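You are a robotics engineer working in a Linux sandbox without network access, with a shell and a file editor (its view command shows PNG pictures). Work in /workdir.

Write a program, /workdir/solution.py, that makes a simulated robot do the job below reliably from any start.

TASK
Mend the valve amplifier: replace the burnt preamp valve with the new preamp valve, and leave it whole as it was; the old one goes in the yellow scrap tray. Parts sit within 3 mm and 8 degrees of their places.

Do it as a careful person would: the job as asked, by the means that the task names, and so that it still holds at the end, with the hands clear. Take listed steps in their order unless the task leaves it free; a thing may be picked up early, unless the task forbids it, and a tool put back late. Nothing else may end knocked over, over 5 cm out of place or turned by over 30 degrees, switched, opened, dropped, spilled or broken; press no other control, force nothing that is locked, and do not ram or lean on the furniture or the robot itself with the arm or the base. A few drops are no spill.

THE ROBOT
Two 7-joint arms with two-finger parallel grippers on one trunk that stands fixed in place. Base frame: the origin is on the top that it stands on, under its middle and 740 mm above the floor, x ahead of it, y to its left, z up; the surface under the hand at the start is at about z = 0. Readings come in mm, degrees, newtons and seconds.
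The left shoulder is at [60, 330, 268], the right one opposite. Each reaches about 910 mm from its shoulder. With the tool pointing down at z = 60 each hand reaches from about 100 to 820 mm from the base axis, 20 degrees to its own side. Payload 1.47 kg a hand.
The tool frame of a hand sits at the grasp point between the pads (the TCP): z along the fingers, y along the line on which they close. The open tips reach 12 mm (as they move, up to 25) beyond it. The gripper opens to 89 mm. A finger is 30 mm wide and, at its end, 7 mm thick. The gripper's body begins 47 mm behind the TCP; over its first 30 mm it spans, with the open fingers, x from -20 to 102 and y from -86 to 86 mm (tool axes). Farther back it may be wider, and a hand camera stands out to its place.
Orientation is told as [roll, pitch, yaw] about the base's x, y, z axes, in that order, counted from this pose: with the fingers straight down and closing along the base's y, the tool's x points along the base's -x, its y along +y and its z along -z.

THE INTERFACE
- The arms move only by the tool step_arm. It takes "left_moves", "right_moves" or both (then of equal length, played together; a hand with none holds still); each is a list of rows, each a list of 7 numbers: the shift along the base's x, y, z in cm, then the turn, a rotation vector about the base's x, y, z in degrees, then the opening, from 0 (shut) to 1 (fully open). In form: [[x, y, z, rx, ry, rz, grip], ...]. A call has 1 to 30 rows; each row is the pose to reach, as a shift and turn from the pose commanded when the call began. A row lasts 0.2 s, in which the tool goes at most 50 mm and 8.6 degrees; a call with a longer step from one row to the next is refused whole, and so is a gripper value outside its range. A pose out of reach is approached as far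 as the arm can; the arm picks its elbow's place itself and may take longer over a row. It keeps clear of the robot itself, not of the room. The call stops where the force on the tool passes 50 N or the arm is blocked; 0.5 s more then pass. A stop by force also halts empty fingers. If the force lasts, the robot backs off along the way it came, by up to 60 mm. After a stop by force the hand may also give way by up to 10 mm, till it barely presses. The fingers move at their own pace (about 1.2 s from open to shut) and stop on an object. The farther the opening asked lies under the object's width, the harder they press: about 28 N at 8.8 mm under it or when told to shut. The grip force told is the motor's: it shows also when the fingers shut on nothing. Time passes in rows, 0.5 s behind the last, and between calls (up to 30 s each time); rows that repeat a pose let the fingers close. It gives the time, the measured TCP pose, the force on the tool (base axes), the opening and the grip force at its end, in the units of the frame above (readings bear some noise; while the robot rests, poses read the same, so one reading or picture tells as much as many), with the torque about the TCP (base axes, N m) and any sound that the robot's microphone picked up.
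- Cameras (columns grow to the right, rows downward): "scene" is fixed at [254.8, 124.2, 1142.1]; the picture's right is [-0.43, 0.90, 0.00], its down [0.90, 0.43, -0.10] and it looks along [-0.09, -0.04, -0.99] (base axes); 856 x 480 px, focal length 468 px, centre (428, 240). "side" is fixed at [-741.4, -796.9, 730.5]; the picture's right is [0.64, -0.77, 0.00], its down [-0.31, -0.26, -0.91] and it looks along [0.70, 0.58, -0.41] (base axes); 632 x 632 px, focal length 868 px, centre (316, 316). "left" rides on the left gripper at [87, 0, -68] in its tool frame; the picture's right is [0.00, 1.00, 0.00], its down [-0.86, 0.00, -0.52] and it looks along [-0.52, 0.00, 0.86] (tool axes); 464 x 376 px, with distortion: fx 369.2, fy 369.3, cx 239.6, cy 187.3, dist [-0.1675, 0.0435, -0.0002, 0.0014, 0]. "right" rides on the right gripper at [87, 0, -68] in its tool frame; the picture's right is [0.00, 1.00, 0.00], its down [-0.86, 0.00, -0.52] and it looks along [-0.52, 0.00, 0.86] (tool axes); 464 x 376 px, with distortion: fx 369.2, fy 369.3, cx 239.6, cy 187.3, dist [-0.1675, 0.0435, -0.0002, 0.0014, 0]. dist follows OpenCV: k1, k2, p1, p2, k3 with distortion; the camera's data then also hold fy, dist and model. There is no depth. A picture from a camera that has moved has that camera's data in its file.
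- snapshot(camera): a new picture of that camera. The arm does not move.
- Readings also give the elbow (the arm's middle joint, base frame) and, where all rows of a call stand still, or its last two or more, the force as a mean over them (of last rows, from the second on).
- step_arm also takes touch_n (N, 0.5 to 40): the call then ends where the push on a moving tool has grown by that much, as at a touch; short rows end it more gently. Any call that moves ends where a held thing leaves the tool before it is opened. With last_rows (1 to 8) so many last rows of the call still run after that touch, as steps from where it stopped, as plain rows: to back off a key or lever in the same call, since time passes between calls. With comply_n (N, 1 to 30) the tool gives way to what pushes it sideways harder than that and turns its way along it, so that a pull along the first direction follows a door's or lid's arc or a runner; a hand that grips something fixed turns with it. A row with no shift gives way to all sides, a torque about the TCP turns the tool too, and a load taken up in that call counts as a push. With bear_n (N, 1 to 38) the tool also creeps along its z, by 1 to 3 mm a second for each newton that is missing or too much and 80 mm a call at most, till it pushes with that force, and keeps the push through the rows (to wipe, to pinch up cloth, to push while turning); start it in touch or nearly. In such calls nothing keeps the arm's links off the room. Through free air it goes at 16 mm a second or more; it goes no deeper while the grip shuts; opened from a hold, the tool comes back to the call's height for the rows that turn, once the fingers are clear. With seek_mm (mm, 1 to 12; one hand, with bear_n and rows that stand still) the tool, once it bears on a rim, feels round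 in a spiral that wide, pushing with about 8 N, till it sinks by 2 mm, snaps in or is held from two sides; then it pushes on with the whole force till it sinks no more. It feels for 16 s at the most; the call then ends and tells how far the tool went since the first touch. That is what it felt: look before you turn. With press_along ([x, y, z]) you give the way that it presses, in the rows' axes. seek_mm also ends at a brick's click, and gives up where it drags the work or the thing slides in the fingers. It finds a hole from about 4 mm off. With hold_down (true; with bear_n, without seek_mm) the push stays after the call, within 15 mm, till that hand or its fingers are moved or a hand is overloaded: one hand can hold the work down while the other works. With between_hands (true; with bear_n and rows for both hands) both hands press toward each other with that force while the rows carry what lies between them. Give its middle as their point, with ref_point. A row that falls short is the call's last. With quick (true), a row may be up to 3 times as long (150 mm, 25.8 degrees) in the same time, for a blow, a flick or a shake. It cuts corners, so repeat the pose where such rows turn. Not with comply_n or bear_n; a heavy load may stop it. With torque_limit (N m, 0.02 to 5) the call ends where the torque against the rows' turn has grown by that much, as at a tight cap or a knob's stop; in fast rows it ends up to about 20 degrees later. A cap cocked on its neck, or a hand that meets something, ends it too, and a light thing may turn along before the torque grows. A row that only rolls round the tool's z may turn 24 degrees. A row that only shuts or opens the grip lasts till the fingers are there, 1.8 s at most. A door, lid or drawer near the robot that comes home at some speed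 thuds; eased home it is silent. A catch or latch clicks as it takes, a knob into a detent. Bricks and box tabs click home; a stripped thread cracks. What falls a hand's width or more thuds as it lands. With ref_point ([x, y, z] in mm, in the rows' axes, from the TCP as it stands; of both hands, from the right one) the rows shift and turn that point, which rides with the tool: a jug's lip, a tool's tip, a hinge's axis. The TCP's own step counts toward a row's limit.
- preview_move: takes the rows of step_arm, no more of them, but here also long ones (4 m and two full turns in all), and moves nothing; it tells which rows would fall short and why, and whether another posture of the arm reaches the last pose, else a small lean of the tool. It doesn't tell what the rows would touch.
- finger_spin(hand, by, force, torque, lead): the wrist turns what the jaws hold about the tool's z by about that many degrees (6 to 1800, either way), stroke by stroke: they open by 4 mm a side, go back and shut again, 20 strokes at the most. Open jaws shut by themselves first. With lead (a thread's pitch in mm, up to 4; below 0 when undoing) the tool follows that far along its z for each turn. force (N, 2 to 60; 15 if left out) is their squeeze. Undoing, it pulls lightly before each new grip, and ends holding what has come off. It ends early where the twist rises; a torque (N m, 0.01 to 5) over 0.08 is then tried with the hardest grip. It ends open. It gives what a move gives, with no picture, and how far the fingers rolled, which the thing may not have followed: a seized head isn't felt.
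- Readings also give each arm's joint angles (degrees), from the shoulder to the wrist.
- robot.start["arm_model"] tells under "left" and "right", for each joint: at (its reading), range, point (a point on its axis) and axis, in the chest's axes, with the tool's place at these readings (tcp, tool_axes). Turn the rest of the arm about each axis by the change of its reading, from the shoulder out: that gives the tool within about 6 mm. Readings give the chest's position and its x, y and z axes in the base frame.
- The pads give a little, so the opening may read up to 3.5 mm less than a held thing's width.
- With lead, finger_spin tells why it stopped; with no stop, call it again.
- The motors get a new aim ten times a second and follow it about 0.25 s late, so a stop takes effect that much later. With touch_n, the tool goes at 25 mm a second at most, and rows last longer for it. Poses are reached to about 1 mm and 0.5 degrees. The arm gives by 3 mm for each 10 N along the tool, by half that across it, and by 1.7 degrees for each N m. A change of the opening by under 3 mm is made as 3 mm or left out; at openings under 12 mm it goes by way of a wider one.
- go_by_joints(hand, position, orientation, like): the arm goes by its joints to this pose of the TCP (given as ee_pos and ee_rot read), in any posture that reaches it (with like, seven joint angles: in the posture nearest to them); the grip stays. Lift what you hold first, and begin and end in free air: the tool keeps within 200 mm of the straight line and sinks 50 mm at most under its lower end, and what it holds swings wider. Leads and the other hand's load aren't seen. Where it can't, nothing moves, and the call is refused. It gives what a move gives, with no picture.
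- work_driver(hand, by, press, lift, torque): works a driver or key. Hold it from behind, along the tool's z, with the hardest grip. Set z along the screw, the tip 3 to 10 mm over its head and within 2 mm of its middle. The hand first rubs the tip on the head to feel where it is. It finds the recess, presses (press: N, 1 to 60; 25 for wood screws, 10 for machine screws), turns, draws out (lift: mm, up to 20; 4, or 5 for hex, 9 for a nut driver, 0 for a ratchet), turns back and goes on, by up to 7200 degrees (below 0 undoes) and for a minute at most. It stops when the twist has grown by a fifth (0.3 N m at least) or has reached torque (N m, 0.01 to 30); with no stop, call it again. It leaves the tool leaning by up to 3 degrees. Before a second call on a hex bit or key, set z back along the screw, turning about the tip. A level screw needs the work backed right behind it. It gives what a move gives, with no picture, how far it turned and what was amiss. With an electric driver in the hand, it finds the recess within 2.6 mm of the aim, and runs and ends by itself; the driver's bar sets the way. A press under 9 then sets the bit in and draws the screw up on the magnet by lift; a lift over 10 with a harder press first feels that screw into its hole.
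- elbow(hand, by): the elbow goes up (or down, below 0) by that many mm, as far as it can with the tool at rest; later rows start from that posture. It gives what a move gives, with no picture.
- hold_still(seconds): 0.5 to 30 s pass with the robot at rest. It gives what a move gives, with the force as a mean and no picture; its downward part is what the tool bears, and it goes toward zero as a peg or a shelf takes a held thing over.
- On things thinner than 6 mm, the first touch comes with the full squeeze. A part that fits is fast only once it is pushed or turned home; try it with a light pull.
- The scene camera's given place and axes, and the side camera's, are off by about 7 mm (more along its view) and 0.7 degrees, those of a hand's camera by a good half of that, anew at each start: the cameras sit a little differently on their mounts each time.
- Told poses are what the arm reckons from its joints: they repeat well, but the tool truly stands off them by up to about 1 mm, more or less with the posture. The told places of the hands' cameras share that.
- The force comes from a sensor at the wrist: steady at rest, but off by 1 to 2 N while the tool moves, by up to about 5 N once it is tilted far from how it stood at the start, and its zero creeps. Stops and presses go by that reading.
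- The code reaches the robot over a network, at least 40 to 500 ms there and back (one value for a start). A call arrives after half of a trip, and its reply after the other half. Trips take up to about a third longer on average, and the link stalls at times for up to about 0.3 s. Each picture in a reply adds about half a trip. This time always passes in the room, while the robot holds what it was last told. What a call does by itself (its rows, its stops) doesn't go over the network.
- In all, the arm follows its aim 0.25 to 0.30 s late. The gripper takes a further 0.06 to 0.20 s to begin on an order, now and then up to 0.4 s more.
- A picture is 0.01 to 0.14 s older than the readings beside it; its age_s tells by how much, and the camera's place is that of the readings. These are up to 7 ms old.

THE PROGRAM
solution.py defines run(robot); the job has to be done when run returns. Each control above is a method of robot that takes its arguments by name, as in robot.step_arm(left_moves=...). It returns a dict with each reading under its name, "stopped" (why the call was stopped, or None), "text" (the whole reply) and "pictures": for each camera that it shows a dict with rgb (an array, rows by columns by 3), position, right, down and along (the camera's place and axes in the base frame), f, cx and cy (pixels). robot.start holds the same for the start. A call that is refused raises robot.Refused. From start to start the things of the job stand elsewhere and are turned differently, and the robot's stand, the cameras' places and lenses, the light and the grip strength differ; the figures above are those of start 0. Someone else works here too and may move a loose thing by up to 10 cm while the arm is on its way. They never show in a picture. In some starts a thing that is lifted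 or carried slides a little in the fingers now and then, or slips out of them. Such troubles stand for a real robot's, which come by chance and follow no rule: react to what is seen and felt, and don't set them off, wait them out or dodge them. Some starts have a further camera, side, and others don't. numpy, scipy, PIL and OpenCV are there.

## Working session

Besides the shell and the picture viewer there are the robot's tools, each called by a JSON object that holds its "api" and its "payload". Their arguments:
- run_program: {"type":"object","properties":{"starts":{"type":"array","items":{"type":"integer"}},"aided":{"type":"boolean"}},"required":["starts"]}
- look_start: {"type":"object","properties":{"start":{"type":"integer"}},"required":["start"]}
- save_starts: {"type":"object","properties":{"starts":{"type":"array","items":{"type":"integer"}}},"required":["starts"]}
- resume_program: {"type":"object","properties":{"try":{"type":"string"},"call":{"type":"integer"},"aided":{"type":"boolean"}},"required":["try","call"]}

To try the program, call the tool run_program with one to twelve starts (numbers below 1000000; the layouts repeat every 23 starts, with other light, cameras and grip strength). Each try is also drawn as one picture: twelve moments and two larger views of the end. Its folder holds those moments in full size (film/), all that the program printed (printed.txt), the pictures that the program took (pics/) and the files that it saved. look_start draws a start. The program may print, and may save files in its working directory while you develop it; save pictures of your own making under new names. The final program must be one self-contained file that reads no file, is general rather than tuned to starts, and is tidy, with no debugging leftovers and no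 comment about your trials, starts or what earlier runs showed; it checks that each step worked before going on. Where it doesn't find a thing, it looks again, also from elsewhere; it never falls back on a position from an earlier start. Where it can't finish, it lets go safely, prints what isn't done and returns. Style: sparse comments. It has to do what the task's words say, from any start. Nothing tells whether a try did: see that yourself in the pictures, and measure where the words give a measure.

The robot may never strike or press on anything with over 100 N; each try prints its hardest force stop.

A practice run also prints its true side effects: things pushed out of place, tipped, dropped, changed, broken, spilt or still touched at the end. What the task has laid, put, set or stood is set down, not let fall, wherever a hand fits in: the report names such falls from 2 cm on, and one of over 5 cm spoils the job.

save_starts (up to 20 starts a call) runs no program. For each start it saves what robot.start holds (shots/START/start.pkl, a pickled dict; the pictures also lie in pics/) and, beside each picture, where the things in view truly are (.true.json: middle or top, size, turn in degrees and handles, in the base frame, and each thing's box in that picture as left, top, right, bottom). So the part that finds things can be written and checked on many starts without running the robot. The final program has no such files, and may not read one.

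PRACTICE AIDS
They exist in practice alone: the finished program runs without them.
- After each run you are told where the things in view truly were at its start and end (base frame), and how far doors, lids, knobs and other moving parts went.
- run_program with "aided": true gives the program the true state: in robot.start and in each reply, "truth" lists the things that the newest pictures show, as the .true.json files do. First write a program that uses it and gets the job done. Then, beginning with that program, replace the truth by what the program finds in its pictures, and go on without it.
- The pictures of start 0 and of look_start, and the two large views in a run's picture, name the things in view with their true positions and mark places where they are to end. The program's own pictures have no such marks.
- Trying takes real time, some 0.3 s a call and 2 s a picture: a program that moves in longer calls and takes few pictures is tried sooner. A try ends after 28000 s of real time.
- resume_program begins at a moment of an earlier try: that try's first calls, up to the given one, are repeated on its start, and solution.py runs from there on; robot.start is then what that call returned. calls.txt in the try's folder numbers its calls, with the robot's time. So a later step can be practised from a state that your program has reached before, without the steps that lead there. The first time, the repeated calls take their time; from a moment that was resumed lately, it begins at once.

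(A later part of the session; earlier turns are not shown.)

```bash
sed -n 480,880p /tmp/final.py
```

```text
        level, x = np.median(views[0].light[views[0].mask('grey')]), self.xy[..., 0]
        for view in views:
            calm = np.hypot(*np.gradient(cv2.GaussianBlur(view.light, (0, 0), 1))) < .035
            self.bare |= self.spread(view, view.mask('grey') & calm & (abs(view.light - level) < .45), 0)[0] > .9
        self.bare = ndimage.binary_closing(self.bare)
        self.put('leaflet')
        unknown = ~self.bare & (self.widened(10).top == 0) & (x > 260) & (np.cumsum(self.bare & (x > 0), 0) > 15)
        depth = np.cumsum(np.cumsum(ndimage.uniform_filter(unknown * 1., 15) > .6, 0) > 0, 0) * self.CELL
        depth = ndimage.grey_closing(ndimage.grey_opening(depth, (1, 15)), (1, 41))
        self.put('leaflet', np.minimum(2.3 * ndimage.maximum_filter(depth, 15), 285))


class Part:
    """A thing of the job; its pose is that of the middle of its foot, with z toward its head."""
    FLOOR = 65
    # How far it may be off (mm along, degrees about x, y, z): where it rests, once gripped, after a carry, at home.
    RESTING, GRIPPED, CARRIED, SEATED = [3, 3, 0, 0, 0, 0], [2, .3, 0, 0, 0, 0], [1.5, .3, 3, 1, 4, 0], [.4, .4, 4, 0, 0, 0]

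    def __init__(self, name, width, boxes):
        self.name, self.width, self.span, self.boxes = name, width, width, np.array(boxes, float)
        self.length = self.boxes[..., 2].max()
        self.pose, self.lost, self.marked, self.misses = Pose(), False, False, []

    def points(self, step, margin=0):
        return np.concatenate([box_points(low - margin, high + margin, step) for low, high in self.boxes])

    def middle(self):
        return self.pose([0, 0, self.length / 2])

    def upright(self):
        return self.pose.R[2, 2] > .985

    def refit(self, views, spread, pivot=None, reaches=NEAR, slide=0):
        """The pose that fits the views, free by spread in the pivot's axes, and the share of the outline that shows."""
        pivot = pivot or Pose(self.pose([0, 0, self.length]))
        pose = lambda x: pivot @ Pose(x[:3], spin(x[3:])) @ pivot.inverse() @ self.pose
        outline = lambda x, view: self.outline(pose(x), view)
        x, share = fit(views, outline, [0, 0, slide, 0, 0, 0], np.add(spread, .01), reaches)
        return pose(x), share


class Amplifier(Part):
    """Its frame lies on the table under the middle socket, x toward the back, y toward the preamp socket."""
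    HALF, BACK, SOCKET = (70.5, 139.5), 29.5, 56

    def __init__(self):
        super().__init__('amplifier', 141, [([-41, -139.5, 0], [100, 139.5, DECK])])

    def outline(self, pose, view):
        chassis = block_outline(pose.moved(self.BACK, 0), self.HALF, [0, 0, DECK, 0], DECK, view, 14)
        return [(side, REDDER) for side in chassis] + [(pose(circle([71.5, -7.7, 111.4], UP, 13.9)), LIGHTER)]

    def heights(self, room):
        at = self.pose.moved
        blocks = [(self.BACK, 0, self.HALF, DECK), (-48, 19, (9, 36), 45), (71.5, 80, (23, 36), 119), (72, -88, (21, 27), 112)]
        discs = [(71.5, -7.7, 14, 112), (0, 101, 4, 80), (0, -101, 4, 80), (0, self.SOCKET, 10, DECK + 8),
                 (0, 0, 3, 136), (0, 0, 10, 131), (0, -56, 3, 128), (0, -56, 10, 123)]
        return ([room.block(at(x, y), half, z) for x, y, half, z in blocks]
                + [room.disc(at(x, y).p, radius, z) for x, y, radius, z in discs])


class Socket(Part):
    def __init__(self):
        super().__init__('socket', 23, [([-11, -11, 0], [11, 11, 8.3])])
        self.empty = False

    def outline(self, pose, view):
        mark = [(pose.moved(-19, 0)(side), LIGHTER) for side in rectangle((4.2, 1.7), .3, 5)]
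        rims = [(pose(circle(UP * self.length, UP, radius)), side * LIGHTER) for radius, side in ((11.3, 1), (6.3, -1))]
        return mark + rims * self.empty


class Cage(Part):
    ROOF, GRIP, PUSH, FLOOR = 87, 116, 22, 15
    RESTING, GRIPPED, CARRIED, SEATED = [3, 3, 0, 0, 0, 4], [2, .3, 0, 0, 0, 1], [1.5, .3, 3, 1, 4, 8], [.4, .4, 4, 0, 0, 2]

    def __init__(self):
        super().__init__('cage', 12, [([-33, -92, 0], [33, 92, self.ROOF]), ([-14, -111, 0], [14, 111, 4]),
                                      ([-6, -25, self.ROOF], [6, 25, 110])])

    def outline(self, pose, view):
        handle, roof = block_outline(pose, (6, 25), self.ROOF + .5, 109.3, view), rectangle((32.8, 92), self.ROOF, 16)
        return [(side, WARMER) for side in handle] + [(pose(side), None) for side in roof]

    def lying(self):
        """The pose over the origin on the side that is now the lower one."""
        return Pose(UP * 33, spin([0, np.copysign(90, -self.pose.R[2, 0]), 0])).moved(0, 0, -self.length / 2)

    def grasps(self):
        """A fallen cage is taken by the ends of its handle to be stood up, or by a tab to be moved clear."""
        pose = self.pose
        options = [(90 - turn, self.width, pose([0, 0, self.GRIP]), pose.R @ tool(turn)) for turn in (90, -90)]
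        if self.upright():
            return options
        for (lean, cost), turn, side in product(((30, 100), (60, 250), (90, 400)), (0, 180), (1, -1)):
            R = tool(turn, side * lean)
            tip = np.array([np.copysign(7.5, R[0, 2]), 0, self.ROOF + 2.5 + 15 * abs(R[0, 2])])
            options.append((cost, 50, pose(tip - 23 * R[:, 2]), pose.R @ R))
        if abs(pose.R[2, 0]) > .9:
            flat = pose @ self.lying().inverse()
            for along, turn in product((111, -111), (90, -90)):
                p, T = pose([np.copysign(23, pose.R[2, 0]), along, 2]), flat.R @ tool(turn)
                options.append((690 - 90 * T[1, 0] - p[1] / 4, 4, p, T))
        return [option for option in options if option[3][2, 2] < -.43]


class Rod(Part):
    """A round part whose straight shank ends at the height top; base is the radius that it stands on."""

    def __init__(self, name, width, length, top, shank, base):
        super().__init__(name, width, [([-width / 2, -width / 2, 0], [width / 2, width / 2, length])])
        self.top, self.shank, self.base = top, shank, base
        self.domed, self.looks = top < length, LOOKS[name]

    def points(self, step, margin=0):
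        points = super().points(step, margin)
        points[:, :2] /= np.maximum(np.linalg.norm(points[:, :2], axis=1, keepdims=True) / (self.width / 2 + margin), 1)
        return points

    def grasps(self):
        """Cost, width, place and axes of each grip; it is cheap to hold a rod so that it can be stood up."""
        options, shank = [], self.pose(np.arange(10, self.length - 12)[:, None] * UP)
        corners = np.concatenate([box_points(low, high, 300) for low, high in hand_boxes(self.width + 14)])
        leans = 0, -12, -24, -36, -46, -60, -75, -90, 15, 30, 45, 58, 68, 90
        for lean, yaw in product(leans, range(0, 360, 15 if self.upright() else 6)):
            T = self.pose.R @ tool(yaw, lean)
            tilt = np.degrees(np.arccos(np.clip(-T[2, 2], -1, 1)))
            if tilt > 50 or abs(T[2, 1]) > .45:
                continue
            cost = np.hypot(lean, tilt) + 40 * abs(T[2, 1]) + self.marked * min(abs(yaw - 180) / 10, 6)
            for down, back, aside in product((20, 31), (14, 17, 20, 21.5, 23, 26, 29), (0,) if lean else (0, 9, -9)):
                p = self.pose([0, 0, self.length - down]) - T @ [aside, 0, back]
                x, _, z = ((shank - p) @ T).T
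                covered = ((abs(x) < 14) & (z < 21.8) & (z > -10)).sum()
                stands = (self.pose.inverse() @ Pose(p, T))(corners)[:, 2].min() > 4
                if covered >= 12:
                    flaws = 100 * (not stands) + 8 * abs(aside) + down / 3 + back / 2 + max(15 - covered, 0)
                    options.append((cost + flaws, self.width, p, T))
        return options + (self.rescues() if abs(self.pose.R[2, 2]) < .2 else [])

    def rescues(self):
        """Grips that only lift a lying rod out of a tight place: by both ends, or close to one of them."""
        axis, options = self.pose.R[:, 2], []
        for turn, lean in product((90, -90), range(-45, 46, 15)):
            T = tool(bearing(axis) + turn, lean)
            options += [(240 + abs(lean) + back + 5 * abs(aside), self.length, self.middle() - T @ [aside, 0, back], T)
                        for back, aside in product((15, 17, 19), (0, 5, -5, 9, -9))]
        for turn, lean, roll in product((0, 180), range(-40, 41, 20), range(-26, 27, 13)):
            T = spin(axis * roll) @ tool(bearing(axis) + turn, lean)
            options += [(260 + abs(lean) + abs(roll) + back, self.width, self.pose([0, 0, z]) - T[:, 2] * back, T)
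                        for back, z in product((17, 20), (self.top - self.shank, self.top))]
        return options


class Shield(Rod):
    GRIP, PUSH = 51, 20

    def __init__(self):
        super().__init__('shield', 26, 57, 57, 57, 13)

    def outline(self, pose, view):
        if pose.R[2, 2] < 0:
            return [(circle(pose.p, UP, 11.15), -LIGHTER)]
        return [(pose(circle(UP * self.length, UP, radius)), colour) for radius, colour in ((13.1, None), (5.5, -LIGHTER))]

    def grasps(self):
        """On its head, it is gripped aslant to be laid down."""
        if self.pose.R[2, 2] > -.9:
            return super().grasps()
        return [(0, self.width, self.pose([0, 0, 20]) - 21.5 * T[:, 2], T) for T in (tool(yaw, -46) for yaw in range(0, 360, 15))]

    def find_mouth(self, view):
        """Turns the pose over if the view shows the shield standing on its head."""
        other = Shield()
        other.pose = self.pose @ Pose(UP * self.length, spin([180, 0, 0]))
        pose, share = other.refit([view], self.RESTING, reaches=FAR)
        if share > .65:
            self.pose = pose
        return share > .65


class Valve(Rod):
    """Once it is marked, its x axis points to the red stripe."""
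    GRIP, PUSH, SKIN = 48, 16, 10.7
    GRIPPED, CARRIED, SEATED = [2, 0, 0, 0, 0, 6], [0, 0, 3, 0, 0, 6], [0, 0, 4, 0, 0, 6]

    def __init__(self, name):
        super().__init__(name, 21, 54, 39.5, 32, 6)

    def outline(self, pose, view):
        stripe = pose @ Pose([self.SKIN, 0, 16], spin([0, 90, 0]))
        return [(stripe(side), REDDER) for side in rectangle((8.5, 1.25), 0, 6)]

    def find_stripe(self, views, room):
        """Turns the pose toward the narrow red ridge on the glass, if the views show one."""
        normals = circle(0, UP, 1, 180) @ frame(UP)
        skin = self.pose(self.SKIN * normals[:, None] + np.linspace(11, 21, 6)[:, None] * UP)
        ridges = []
        for view in views:
            uv = view.pixel(skin)
            red = sample(np.float32(view.hue[..., 0]), uv)
            ridge = np.median(red - np.maximum(np.roll(red, 8, 0), np.roll(red, -8, 0)), 1)
            facing = normals @ self.pose.R.T @ unit(view.eye - self.middle())
            seen = (sample(view.clear, uv).min(1) > .5) & room.in_sight(view.eye, skin[:, 2])
            ridges.append(ndimage.gaussian_filter1d(ridge, 1.5, mode='wrap') * seen * np.clip(5 * facing, 0, 1))
        turn = np.max(ridges, 0).argmax()
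        self.marked = np.max(ridges) > .15
        if self.marked:
            self.pose = self.pose.moved(0, 0, 0, 2 * turn)
        return self.marked


class Finder:
    """Scores guesses at a rod's pose by how its shape shows in some views.

    A guess is a row: x and y of the top of the shank, the level that the rod rests on, its bearing and its tilt."""

    def __init__(self, rod, views, room, near):
        self.rod, self.views, self.room, self.near = rod, views, room.without(rod), near
        self.props = self.room.widened(4)
        self.cues, self.bustle = [], []
        for view in views:
            scale = view.K[0, 0] / np.linalg.norm(view.eye - near)
            light = cv2.GaussianBlur(view.light, (0, 0), np.sqrt(max((.7 * scale) ** 2 - .5, .1)))
            slope = np.hypot(*np.gradient(light)) * scale
            self.cues.append(np.float32(np.dstack([light, slope / (slope + .045), view.hue])))
            plain = np.maximum(1 - np.linalg.norm(view.hue, axis=-1) / .4, 0)
            self.bustle.append(cv2.GaussianBlur(np.float32(self.cues[-1][..., 1] * plain), (0, 0), 7 * scale))

    def poses(self, guesses):
        rod = self.rod
        x, y, level, yaw, tilt = guesses.T
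        cos, sin, yaw = np.cos(np.radians(tilt)), np.sin(np.radians(tilt)), np.radians(yaw)
        rise = np.max([rod.top * cos + rod.base * sin, rod.shank * cos + rod.width / 2 * sin], 0)
        return np.c_[x, y, level + rise], np.c_[sin * np.cos(yaw), sin * np.sin(yaw), cos]

    def pose(self, guess):
        (head,), (axis,) = self.poses(guess[None])
        return Pose(head, frame(axis)).moved(0, 0, -self.rod.top)

    def guess(self, pose):
        head, axis = pose([0, 0, self.rod.top]), pose.R[:, 2]
        guess = np.array([[*head[:2], 0, bearing(axis), np.degrees(np.arccos(np.clip(axis[2], -1, 1)))]])
        guess[0, 4] = 0 if guess[0, 4] < 10 else 90 if guess[0, 4] > 82 else guess[0, 4]
        guess[0, 2] = head[2] - self.poses(guess)[0][0, 2]
        return guess

    def traits(self, view, cues, heads, axes):
        radius, shank, dome = self.rod.width / 2, self.rod.shank, self.rod.domed
        rays = unit(view.eye - heads)
        facing = (axes * rays).sum(1, keepdims=True)
        across = unit(np.cross(axes, rays) + 1e-6)
        head, foot, right, ahead = (view.pixel(heads + offset) @ [[1], [1j]] for offset in
                                    (0, -shank * axes, radius * across, radius * np.cross(rays, across)))
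        shrink = 1 / (1 + facing * shank / np.linalg.norm(view.eye - heads, axis=1, keepdims=True)) - 1

        def probe(down, x, y, image=cues):
            """The cues at a share of the way down the shank, and x, y radii to its side and toward its head."""
            z = head + (foot - head) * down + (1 + shrink * down) * ((right - head) * x + (ahead - head) * y)
            return sample(image, np.stack([z.real, z.imag], -1))

        def rims(gap):
            x, y = np.cos(np.linspace(.45, 2.7, 5)), np.sin(np.linspace(.45, 2.7, 5))
            return dict(side=probe(np.repeat([.1, .37, .63, .9], 2), np.tile([1, -1], 4) * (1 + gap), 0),
                        head=probe(0, x * (1 + gap), y * (np.maximum(abs(facing), dome) + gap)),
                        foot=probe(1, x * (1 + gap), -y * (abs(facing) + gap)), neck=probe(0, x * .85, -y * (facing + gap)))

        def front(down, x, depth=1., shift=0.):
            return probe(down, x, shift - facing * np.sqrt(depth ** 2 - x ** 2))

        def end(down, size):
            return probe(down, size * around[0], size * around[1] * abs(facing))[..., 0]

        def comb(down):
            """How much more the light changes across the axis than along it."""
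            light = probe(np.repeat([down - .05, down + .05], 9), np.tile(np.linspace(-.6, .6, 9), 2), 0)[..., 0].reshape(-1, 2, 9)
            return np.tanh((abs(np.diff(light, axis=2)).mean(1) - abs(np.diff(light, axis=1))[:, 0, 1:]) / .1)

        inner, outer, three = rims(-.26), rims(.28), np.array([-.45, 0, .45])
        around = np.cos(np.arange(6) * np.pi / 3), np.sin(np.arange(6) * np.pi / 3)
        cap = probe(0, .38 * around[0], .38 * around[1] + .25 * dome * (1 - abs(facing)))
        body = front(np.repeat([.25, .5, .7], 3), np.tile(three, 3))
        outside = np.concatenate([outer['side'], outer['head'], outer['foot']], 1)
        ground = np.median(outside[..., 0], 1)[:, None]
        found = dict(busy_cap=np.c_[cap[..., 1], inner['head'][..., 1]], busy_body=body[..., 1], busy_ground=outside[..., 1],
                     tint=np.minimum(np.linalg.norm(np.concatenate([cap, body], 1)[..., 2:], axis=-1) / .4, 1),
                     cap=np.tanh((cap[..., 0] - ground) / .4), band=np.tanh((body[:, :3, 0] - ground) / .4),
                     core=np.tanh((body[:, 3:, 0] - ground) / .4))
        for name in inner:
            change = outer[name] - inner[name]
            found['dark_' + name] = np.tanh(change[..., 0] / .25)
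            found['sharp_' + name] = np.tanh(abs(change[..., 0]) / .25 + abs(change[..., 2:]).sum(-1) / .25)
        sideways = np.clip(2.5 - 3 * abs(facing), 0, 1)
        if dome:
            rings = [front(np.repeat([.11, .84], 3), np.tile(three, 2), .86, shift)[..., 0] for shift in (0, -.2, .2)]
            pip = probe(-.37, np.array([0, -.55, .55]), 0)
            red = probe(np.repeat([.6, .8], 11), np.tile(np.linspace(-1.25, 1.25, 11), 2), 0)[..., 2].reshape(-1, 2, 11).mean(1)
            found.update(rings=np.tanh((rings[0] - (rings[1] + rings[2]) / 2) / .08),
                         pip=np.tanh((pip[:, 1:, 0].min(1, keepdims=True) - pip[:, :1, 0]) / .15) * sideways,
                         pins=comb(1.13) * sideways, comb_cap=comb(-.14) * sideways, busy_pins=probe(1.13, three, 0)[..., 1] * sideways,
                         busy_pip=(pip[:, :1, 1] - pip[:, 1:, 1]) * sideways, busy_beyond=probe(1.37, three, 0)[..., 1] * sideways,
                         bright_pins=np.tanh((probe(1.13, three, 0)[..., 0] - probe(.94, three, 0)[..., 0]) / .3) * sideways,
                         stripe=np.tanh((red[:, 1:-1] - np.maximum(red[:, 2:], red[:, :-2])).max(1, keepdims=True) / .15))
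        else:
            face, mouth = np.clip(3 * facing - .3, 0, 1), np.clip(-3 * facing - .3, 0, 1)
            inside, beyond = (front(np.repeat([gap, 1 - gap], 3), np.tile(three, 2))[..., 0] for gap in (.06, -.06))
            found.update(hole=np.tanh((end(0, .72) - end(0, .15) - .2) / .4) * face,
                         face_lip=np.tanh(abs(end(0, .93) - end(0, .65)) / .3) * face,
                         mouth=np.tanh(ground - end(1, .65)) * mouth,
                         lip=np.tanh((end(1, .93) - end(1, .65)) / .3) * mouth,
                         mouth_spot=np.tanh((end(1, .72) - end(1, .15) - .2) / .4) * mouth,
                         face_seen=face, mouth_seen=mouth,
                         ends=np.tanh((inside - beyond) / .3) * sideways, comb=np.c_[comb(.2), comb(.8)] * sideways,
                         streak=np.tanh((body[..., 0].reshape(-1, 3, 3).max(2) - inner['side'][..., 0].mean(1)[:, None]) / .5))
        seen = probe(np.array([0, 0, 0, 1]), np.array([-1, 0, 1, 0]), np.array([0, 1, 0, 0]), view.clear).min(1) > .5
        return {name: values.mean(1) for name, values in found.items()}, seen & self.room.in_sight(view.eye, heads + 4 * UP)

    def mean_traits(self, guesses):
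        found = [self.traits(view, cues, *self.poses(guesses)) for view, cues in zip(self.views, self.cues)]
        count = sum(seen for _, seen in found)
        return {name: sum(traits[name] * seen for traits, seen in found) / np.maximum(count, 1) for name in found[0][0]}, count

    def score(self, guesses):
        traits, count = self.mean_traits(guesses)
        heads, axes = self.poses(guesses)
        level, tilt = guesses[:, 2], guesses[:, 4]
        score = np.where(tilt == 0, *(sum(weight * traits.get(name, 1) for name, weight in looks.items()) for looks in self.rod.looks))
        sunk = self.room.depth(heads[:, None] - axes[:, None] * self.rod.shank * [[0], [.5], [1]]) + 2
        unpropped = (tilt < 32) | (self.props.at(heads) < level + 8)
        seen = count / len(self.views)
        return (np.minimum(score, score * np.sqrt(seen)) - 3 * (1 - seen) - 9 * (seen == 0)
                - np.clip(sunk / 6, 0, 5) - (tilt % 90 > 0) * (.3 + 4 * unpropped) - (level > 30))

    def seeds(self, radius):
        xy = self.room.xy[self.room.xy[..., 0] > Room.EDGE]
        top, seeds = self.room.at(xy), []
        places = np.r_[np.c_[xy, 0 * top][top < 30], np.c_[xy, top][np.isin(top, Room.SHELVES)]]
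        away = np.linalg.norm(places[:, :2] - self.near[:2], axis=1)
        places = places[away < radius + away.min()]
        for tilt, turns in ((0, 1), (45, 10), (72, 14), (90, 20)):
            guesses = np.c_[places, np.full((len(places), 2), [0, tilt])]
            heads = self.poses(guesses)[0]
            seen = [sample(view.clear, view.pixel(heads)) * self.room.in_sight(view.eye, heads + 4 * UP) for view in self.views]
            busy = sum(sample(image, view.pixel(heads)) * share for view, image, share in zip(self.views, self.bustle, seen))
            best = np.argsort(-busy / np.maximum(sum(seen), 1))[:900]
            seeds += [guesses[best] + [0, 0, 0, yaw, 0] for yaw in np.arange(turns) * 360 / turns]
        return np.concatenate(seeds)

    def refine(self, guesses, rounds=6, step=2.):
        """The best guesses after some rounds of trying out their neighbours, and their scores."""
        random = np.random.default_rng(0)
        for i in range(rounds):
            guesses = guesses[:max(120 >> i, 6)]
            nudges = random.normal(size=(len(guesses), 40, 5)) * [1, 1, 0, 4, 4] * step * .7 ** i
            nudges[:, 0] = 0
            nudges[..., 4] *= guesses[:, 4:] % 90 > 0
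            tried = guesses[:, None] + nudges
            scores = self.score(tried.reshape(-1, 5)).reshape(len(guesses), -1)
            order = np.argsort(-scores.max(1))
            guesses, scores = tried[order, scores.argmax(1)[order]], scores.max(1)[order]
        return guesses, scores

    def search(self, radius):
        seeds = self.seeds(radius)
        return self.refine(seeds[np.argsort(-self.score(seeds))])


class CageFinder:
    """Scores poses of a fallen cage, taken at the middle of its body, by how the dark body and the handle show."""
    HALF = np.array([33, 92, 43.5])
    EDGES = np.array([signs for signs in product((-1, 0, 1), repeat=3) if signs.count(0) == 1])

    def __init__(self, views, room):
        self.views, self.ground, self.cues = views, np.minimum(room.things['amplifier'], DECK), []
        self.cells = room.cells
        for view in views:
            level = np.percentile(view.light[view.mask('grey') & (view.clear > 0)], 60)
            low, high = (cv2.morphologyEx(view.light, way, np.ones((9, 9))) for way in (cv2.MORPH_OPEN, cv2.MORPH_CLOSE))
            dark = np.clip((level - low + np.minimum(high - low, .25)) / .25 - 2.2, -1, 1)
            dark[view.mask('red') & ~view.mask('wood')] = -1
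            cues = np.dstack([dark, view.mask('wood')]) * view.clear[..., None]
            self.cues.append(cv2.GaussianBlur(np.float32(cues), (0, 0), 1.2))
        counts = np.where(self.EDGES[:, 1], 3, 6)
        self.signs = self.EDGES.repeat(counts, 0)
        along = np.concatenate([np.linspace(-.9, .9, n) for n in counts])
        self.rim = self.HALF * np.where(self.signs, self.signs, along[:, None])

    def score(self, centres, axes, gap):
        handle = np.array([*product((-3, 3), (-21, 0, 21), (52, 63))])
        place = lambda points: centres[:, None] + points @ axes.transpose(0, 2, 1)
        probes = [place(points) for points in (self.rim - gap * self.signs, self.rim + gap * self.signs, handle, handle * [1, 2.4, 1])]
        total = 0
        for view, cues in zip(self.views, self.cues):
            bounds = ((view.eye - centres)[:, None] @ axes * self.signs > self.HALF).sum(-1) == 1
            inside, outside, on, beside = (sample(cues, view.pixel(points)) for points in probes)
            total += inside[..., 0].mean(1) - (outside[..., 0] * bounds).sum(1) / np.maximum(bounds.sum(1), 1)
            total += (on - beside / 2)[..., 1].mean(1) * .6
        rim = place(np.r_[self.rim, handle])
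        afloat = (rim[..., 2] - self.ground[self.cells(rim)] * (rim[..., 2] > DECK - 15)).min(1)
        return total / len(self.views) - abs(afloat) / (16 * gap)
```

```bash
sed -n 880,1200p /tmp/final.py
```

```text
    def search(self, near):
        random = np.random.default_rng(0)
        places = np.mgrid[-220:221:15, -220:221:15, 35:140:25].reshape(3, -1).T + near * [1, 1, 0]
        places = places[places[:, 0] > -20]
        dark = sum(sample(cv2.GaussianBlur(cues[..., 0], (0, 0), 20), view.pixel(places))
                   for view, cues in zip(self.views, self.cues))
        turns = [spin([0, 0, yaw]) @ spin([pitch, 0, 0]) @ spin([0, roll, 0])
                 for yaw, pitch, roll in product(range(0, 180, 18), (0, 35, -35), range(0, 360, 45))]
        centres, axes = map(np.array, zip(*product(places[np.argsort(-dark)[:100]], turns)))
        order = np.argsort(-self.score(centres, axes, 12))
        for i, gap in enumerate(np.geomspace(12, 2.5, 14)):
            order = order[:max(200 >> i // 2, 8)]
            nudges = random.normal(size=(len(order), 50, 6)) * gap * .7 * np.linspace(0, 1, 50)[:, None]
            centres = (centres[order, None] + nudges[..., :3]).reshape(-1, 3)
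            axes = Rotation.from_rotvec(nudges[..., 3:].reshape(-1, 3), True).as_matrix() @ axes[order].repeat(50, 0)
            scores = self.score(centres, axes, gap).reshape(-1, 50)
            order = (scores.argmax(1) + 50 * np.arange(len(scores)))[np.argsort(-scores.max(1))]
        return scores.max(), Pose(centres[order[0]], axes[order[0]]).moved(0, 0, -self.HALF[2])


class Worker:
    """The left arm with its camera: looking, travelling, picking up and setting down."""

    def __init__(self, robot):
        self.robot, self.room = robot, Room()
        self.arm, self.other = Arm(robot, 'left'), Arm(robot, 'right')
        picture, arm, room = robot.start['pictures']['left'], self.arm, self.room
        self.told = arm.rot.T @ (picture['position'] - arm.pos), arm.rot.T @ camera_axes(picture)
        self.mount, self.grey, self.floor = self.told, 0., 300
        self.held = self.in_hand = None
        columns = [room.disc(foot - [back, 0, 0], 63 - back / 3, 900)
                   for foot, back in product((arm.shoulder, self.other.shoulder), (0, 45))]
        room.put('robot', *columns, room.disc(np.zeros(3), 46, 45), room.block(Pose([-9, 0, 0]), (81, 25), 100),
                 room.block(Pose([-100, 0, 0]), (90, 25), 900))

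    def take(self):
        picture = self.robot.snapshot(camera='left')['pictures']['left']
        return picture, self.arm.pos, camera_axes(picture) @ self.told[1].T

    def view(self):
        return View(*self.take(), self.mount, self.arm.width, self.grey)

    def hull(self, opening, margin):
        """Points on the hand in tool axes; its body gets a wider margin than the fingers."""
        return np.concatenate([box_points(low - margin - 3 * (i > 5), high + margin + 3 * (i > 5), 9 if i < 6 else 18)
                               for i, (low, high) in enumerate(hand_boxes(opening))])

    def forearm_lift(self, p, T):
        points = self.arm.forearm(p, T)
        heights = self.room.at(points)
        return (heights * (heights < TALL) - points[:, 2]).max()

    def fits(self, p, T, hull, room, wrist_range=160):
        return (p[0] > room.EDGE and self.arm.may_reach(p, T, wrist_range)
                and room.depth(p + hull @ T.T) < 0 and self.forearm_lift(p, T) < 0)

    def routes(self, p, T):
        """Rows to a pose that pass over the things on the table and round the robot's own columns."""
        arm, held = self.arm, self.held
        hull = self.hull(held.span if held else arm.grip, 10)
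        if held:
            hull = np.r_[hull, self.in_hand(held.points(9, 10))]
        step = np.clip(np.linalg.norm(p - arm.p) / 24, .1, 8)
        poses = [(arm.p, arm.T)] + arm.path(arm.p, arm.T, p, T, step, 2.5, arm.twist_to(p, T))
        share = np.linspace(0, 1, len(poses))
        floor, sag = (held.FLOOR, 14) if held else (self.floor, 0)
        floor *= np.linalg.norm((p - arm.p)[:2]) > 50
        wide, tracks = self.room.widened(6), []
        for bow in ((0, 0), (45, 0), (90, 0), (140, 0), (0, 45), (0, 110), (0, -45), (60, 60), (60, -60), (-40, 0)):
            track = np.array([q for q, _ in poses]) + np.sin(np.pi * share)[:, None] * [*bow, 0]
            points = np.array([q + hull @ R.T for q, (_, R) in zip(track, poses)])
            heights = self.room.at(points)
            lift = np.maximum((np.maximum(heights * (heights < TALL) + sag, floor) - points[..., 2]).max(1), 0)
            lift = np.maximum(lift, [self.forearm_lift(q, R) for q, (_, R) in zip(track, poses)])
            crowded = (heights > TALL).sum() / 3 + (wide.at(points) > TALL).sum() / 15
            tracks.append((crowded + np.hypot(*bow) / 4 + lift.max(), track, lift))
        for _, track, lift in sorted(tracks, key=itemgetter(0))[:3]:
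            away = abs(np.arange(len(poses)) - np.arange(len(poses))[:, None])
            track[:, 2] = (track[:, 2] + lift - 8 * np.maximum(away - 2, 0)).max(1)
            fine = [(q, R) for q, (_, R) in zip(track, poses)]
            fine = arm.path(arm.p, arm.T, *fine[0], 8, 2.5) + fine + arm.path(*fine[-1], p, T, 8, 2.5)
            yield thin_out([(arm.p, arm.T)] + fine, 44) + [(p, T)] * 2

    def travel(self, p, T, then=None):
        """Goes to a pose if there is a way, and if the place then is in reach from there."""
        self.arm.raise_elbow()
        for rows in self.routes(np.array(p, float), T):
            if self.arm.reaches(rows + ([] if then is None else [(then, T)])):
                check(self.arm.follow(rows), 'the arm was stopped on its way')
                return True
        return False

    def aim(self, target, yaw, distance, pitch=0.):
        T = tool(yaw, pitch)
        return target - T @ (self.mount[0] + distance * self.mount[1][:, 2]), T

    def look_round(self, target, distance, count=3):
        """Views of a point from sides as different as the room allows."""
        arm, room, hull, options = self.arm, self.room, self.hull(self.arm.grip, 10), []
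        ring = circle(target, UP, 6, 4)
        ring[:, 2] = np.maximum(ring[:, 2], np.minimum(room.at(ring), target[2] + 35))
        for side in range(0, 360, 15):
            for farther, skew, slant in product((0, 45, 100), (0, 35, -35), (30, 21, 40)):
                eye, T = target + spin([0, 0, side]) @ spin([0, -slant, 0]) @ UP * (distance + farther), tool(side + skew)
                p = eye - T @ self.mount[0]
                if self.fits(p, T, hull, room, 150) and room.in_sight(eye, ring).all():
                    options.append((arm.wrist_angle(p, T) - skew, p, T))
                    break
        if not options:
            return []
        angles = np.array([option[0] for option in options])
        span = min(np.ptp(angles), 85 * (count - 1))
        now = arm.wrist_angle(arm.p, arm.T)
        middle = np.clip(now, angles.min() + span / 2, angles.max() - span / 2)
        views, used = [], []
        for wanted in middle + np.linspace(-.5, .5, count) * span * (1 if now < middle else -1):
            for _ in range(min(8, len(options))):
                options.sort(key=lambda option: abs(option[0] - wanted) + sum(abs(option[0] - a) < 35 for a in used) * 150)
                angle, p, T = options.pop(0)
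                if self.travel(p, T):
                    views.append(self.view())
                    used.append(angle)
                    break
        return views

    def places_round(self, point):
        """Where to look for a thing last known at a point: there, and then farther and farther afield."""
        places = [np.array([x, y, 25.]) for x, y in product((40, 250, 460), (-420, -210, 0, 210, 420, 630))]
        places = [place for place in places if np.linalg.norm(place - point) > 90 and self.room.at(place) < TALL]
        return [point] + sorted(places, key=lambda place: np.linalg.norm(place - point))[:7]

    def leads(self, rod):
        """Points that are worth a close look for a rod."""
        if not rod.lost:
            yield rod.middle(), []
        for place in self.places_round(rod.middle()):
            self.room.put(rod.name)
            views, tried = self.look_round(place, 340), []
            if not views:
                continue
            finder = Finder(rod, views, self.room, place)
            for guess, score in zip(*finder.search(190)):
                if score > -3 and len(tried) < 2 and all(np.linalg.norm(guess[:2] - other) > 40 for other in tried):
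                    tried.append(guess[:2])
                    rod.pose = finder.pose(guess)
                    self.room.stamp(rod)
                    yield rod.middle(), views

    def locate_rod(self, rod, count):
        best, rod.marked = (-3, rod.pose, None), False
        self.arm.move(grip=rod.width + 30)
        for doubts, (point, far) in enumerate(self.leads(rod)):
            views = self.look_round(point, 210, count)
            if not views:
                continue
            guesses = Finder(rod, views + far, self.room, point).search(45)[0][:1]
            finder = Finder(rod, views, self.room, point)
            if guesses[0, 4] == 90:
                guesses = np.r_[guesses, finder.guess(finder.pose(guesses[0]).moved(0, 0, rod.length) @ Pose(R=DOWN))]
            guesses, scores = finder.refine(guesses.repeat(6, 0), 4, 1.)
            best = max(best, (scores[0], finder.pose(guesses[0]), views), key=itemgetter(0))
            if best[0] > max(-.8 - doubts, -2.5):
                break
        _, rod.pose, views = best
        rod.lost = not views
        self.room.put(rod.name)
        check(views, f'the {rod.name} is nowhere to be seen')
        self.room.stamp(rod)
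        return views

    def grip_options(self, part):
        """Cost, width, opening, place, axes and height of approach of each grip that the room allows."""
        arm, room, grasps = self.arm, self.room.without(part), part.grasps()
        wide, now = room.widened(1), arm.wrist_angle(arm.p, arm.T)
        tiers = (18, 1.5, room, 0), (11, 1.5, room, 30), (8, 0, room, 120), (8, 0, room.without_margins(), 400)
        for span, (play, margin, room, surcharge) in product({grasp[1] for grasp in grasps}, tiers):
            hull = self.hull(span + play, margin)
            for cost, width, p, T in grasps:
                if width == span and self.fits(p, T, hull, room, 178):
                    points, wrist = p + hull @ T.T, arm.wrist_angle(p, T)
                    overlap = wide.at(points) - points[:, 2]
                    cost += surcharge + abs(wrist - now) / 400 + 50 * (abs(wrist) > 165) + 30 * np.log1p(6 * (overlap > 0).sum())
                    cost += 200 * sum(np.linalg.norm(p - q) < 8 and (T * R).sum() > 2.9 for q, R in part.misses)
                    yield cost, span, span + play, p, T, max(HOVER, overlap[overlap < TALL / 2].max() + 8)

    def reach_for(self, part):
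        """Brings the open hand over the best grip, and returns its place."""
        tried = []
        for _, part.span, opening, p, T, height in sorted(self.grip_options(part), key=itemgetter(0)):
            if len(tried) < 40 and (opening, id(T)) not in tried:
                tried.append((opening, id(T)))
                if opening != self.arm.grip:
                    self.arm.move(grip=opening)
                if self.travel(p + height * UP, T, then=p):
                    return p
        part.lost = True
        raise Trouble(f'the {part.name} is out of reach')

    def take_hold(self, part, p, T):
        arm = self.arm
        part.misses.append((p, T))
        arm.move(np.r_[p[:2], arm.p[2]], T, rest=1)
        arm.move(p, step=5, rest=1, touch_n=4)
        check(np.linalg.norm(arm.pos - p) < 4, f'the fingers met something over the {part.name}')
        arm.move(grip=0)
        check(abs(arm.width - part.span) < 3, f'the fingers missed the {part.name}')
        part.misses.clear()

    def carry(self, part, height):
        arm = self.arm
        self.held, self.in_hand = part, Pose(arm.pos, arm.T).inverse() @ part.pose
        self.room.put(part.name)
        check(arm.follow([(arm.p + UP * z, arm.T) for z in np.r_[2:16:2, 20:height:8, height]]),
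              f'the {part.name} did not come up')

    def follow_held(self):
        self.held.pose = Pose(self.arm.pos, self.arm.T) @ self.in_hand

    def gauge(self, view):
        """Measures again how the held part sits in the fingers."""
        part, hand = self.held, Pose(self.arm.pos, self.arm.T)
        self.follow_held()
        pivot = Pose(part.pose([0, 0, part.length]), hand.R)
        unmoved = part.refit([view], np.divide(part.CARRIED, 6), pivot, (3, 2))[1]
        fits = [part.refit([view], part.CARRIED, pivot, NEAR, slide) for slide in range(0, 17, 4)]
        pose, share = max(*fits, part.refit([view], part.CARRIED, pivot, FAR), key=itemgetter(1))
        check(share > .35, f'the {part.name} is askew in the fingers')
        slid = pose.gap(part.pose) > 3.5 or np.linalg.norm(rotvec(pose.R @ part.pose.R.T)) > 2
        if isinstance(part, Valve) or (slid and share > unmoved + .1):
            self.in_hand = hand.inverse() @ pose

    def pose_for(self, pose):
        """The tool pose that brings the held part to a pose."""
        hand = pose @ self.in_hand.inverse()
        return hand.p, hand.R

    def let_go(self):
        arm, part = self.arm, self.held
        self.follow_held()
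        arm.move(grip=part.span + 14)
        self.held, part.lost = None, part.span != part.width
        self.room.stamp(part)
        above = part.pose(part.points(99))[:, 2].max() - arm.p[2] + 36
        arm.move(arm.p + UP * max(above, HOVER), step=12, rest=1)

    def lower(self, p, force, play=8):
        """Goes down until the held part touches; tells how far that was above the expected height."""
        arm = self.arm
        arm.move(p - UP * play, step=3, touch_n=force)
        check(arm.width > self.held.span - 3, f'the {self.held.name} slipped out')
        return arm.pos[2] - p[2] if 'changed by as much' in arm.text else -np.inf

    def free_spots(self, half, near):
        """Places on the bare table for a rectangle in line with a pose, the nearest to it first."""
        room = self.room
        taken = ~room.bare | (room.top > 0)
        n = int(np.hypot(*half) / room.CELL) + 1
        offsets = room.CELL * np.moveaxis(np.mgrid[-n:n + 1, -n:n + 1], 0, -1)
        inside = np.float32((abs(offsets @ near.R[:2, :2]) <= half).all(-1))
        blocked = cv2.filter2D(np.float32(taken), -1, inside)
        elbow_room = ndimage.distance_transform_edt(room.top < 40) * room.CELL
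        reach = np.linalg.norm(room.xy - self.arm.shoulder[:2], axis=-1)
        cost = np.linalg.norm(room.xy - near.p[:2], axis=-1) + 4 * np.maximum(95 - elbow_room, 0) + 5 * blocked
        cost += 2 * np.maximum(280 - reach, 0) + 1e3 * ((reach < 215) | (reach > 700) | (room.xy[..., 0] < 100))
        for _ in range(10):
            spot = room.xy.reshape(-1, 2)[cost.argmin()]
            yield Pose(np.r_[spot, 0], near.R)
            cost[np.linalg.norm(room.xy - spot, axis=-1) < 50] = 1e6

    def ways_down(self, hull, stand):
        """Tool poses that put the held part on the origin, turned every way: one list for standing, one for lying."""
        part = self.held
        if not isinstance(part, Rod):
            hand = (part.lying() if self.in_hand.R[2, 2] > -.3 else Pose()) @ self.in_hand.inverse()
            return [[hand], [Pose().moved(0, 0, 0, yaw) @ hand for yaw in range(0, 360, 15) if part.span != part.width]]
        x, _, z = self.in_hand.R[:, 2]
        lean, ways = np.degrees(np.arctan2(x, -z)), []
        pitches = [lean, lean - 90 * np.sign(lean)] if part.span == part.width else [0]
        for pitch in pitches if stand else sorted(pitches, key=abs):
            R = tool(0, pitch) @ self.in_hand.R
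            lying = R[2, 2] < .7
            hand = Pose(UP * lying * part.width / 2 - R[:, 2] * [1, 1, 0] * part.length / 2, R) @ self.in_hand.inverse()
            hand.p[2] += lying * np.clip(.5 - hand(hull)[:, 2].min(), 0, 14)
            ways.append([Pose().moved(0, 0, 0, yaw) @ hand for yaw in range(0, 360, 15) if abs(pitch) < 72])
        return ways

    def set_down(self, spots, stand=True):
        arm, part, wide = self.arm, self.held, self.room.widened(8)
        hull, now = self.hull(part.span + 14, 1), arm.wrist_angle(arm.p, arm.T)
        for hands, spot in product(self.ways_down(hull, stand), spots):
            options = []
            for p, T in (((spot @ hand).p, (spot @ hand).R) for hand in hands):
                wrist, steep = arm.wrist_angle(p, T), T[2, 2] > -.85
                # A steeply tilted hand has to point across the arm, or the elbow swings out.
                if self.fits(p, T, hull, self.room) and not (steep and (abs(wrist) < 80 or wide.depth(arm.forearm(p, T)) > 0)):
                    cost = abs(abs(wrist) - 115) if steep else abs(wrist - now) + abs(wrist) / 2
                    # A rod is easiest to stand up when it lies with its head toward the arm.
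                    outward = T @ self.in_hand.R[:, 2] @ unit((p - arm.shoulder) * [1, 1, 0])
                    options.append((cost + 400 * stand * outward, steep, p, T))
            for _, steep, p, T in sorted(options, key=itemgetter(0))[:5]:
                if steep and not (self.travel(p + UP * 230, tool(swing_twist(T)[1])) and self.travel(p + UP * 200, T, then=p)):
                    continue
                if self.travel(p + UP * 26, T, then=p):
                    slid = self.lower(p, 2)
                    if -10 < slid < 26:
                        self.in_hand = Pose(-UP @ T * max(slid - 2, 0)) @ self.in_hand
                        return self.let_go()
                    arm.move(p + UP * HOVER)
                    break
        raise Trouble(f'there is no place for the {part.name}')


class Job(Worker):
    def __init__(self, robot):
        super().__init__(robot)
        self.amp, self.socket, self.cage, self.shield = Amplifier(), Socket(), Cage(), Shield()
        self.old, self.new = Valve('burnt valve'), Valve('new valve')
        self.tray, self.shots, self.troubled = None, [], False

    def survey(self):
```

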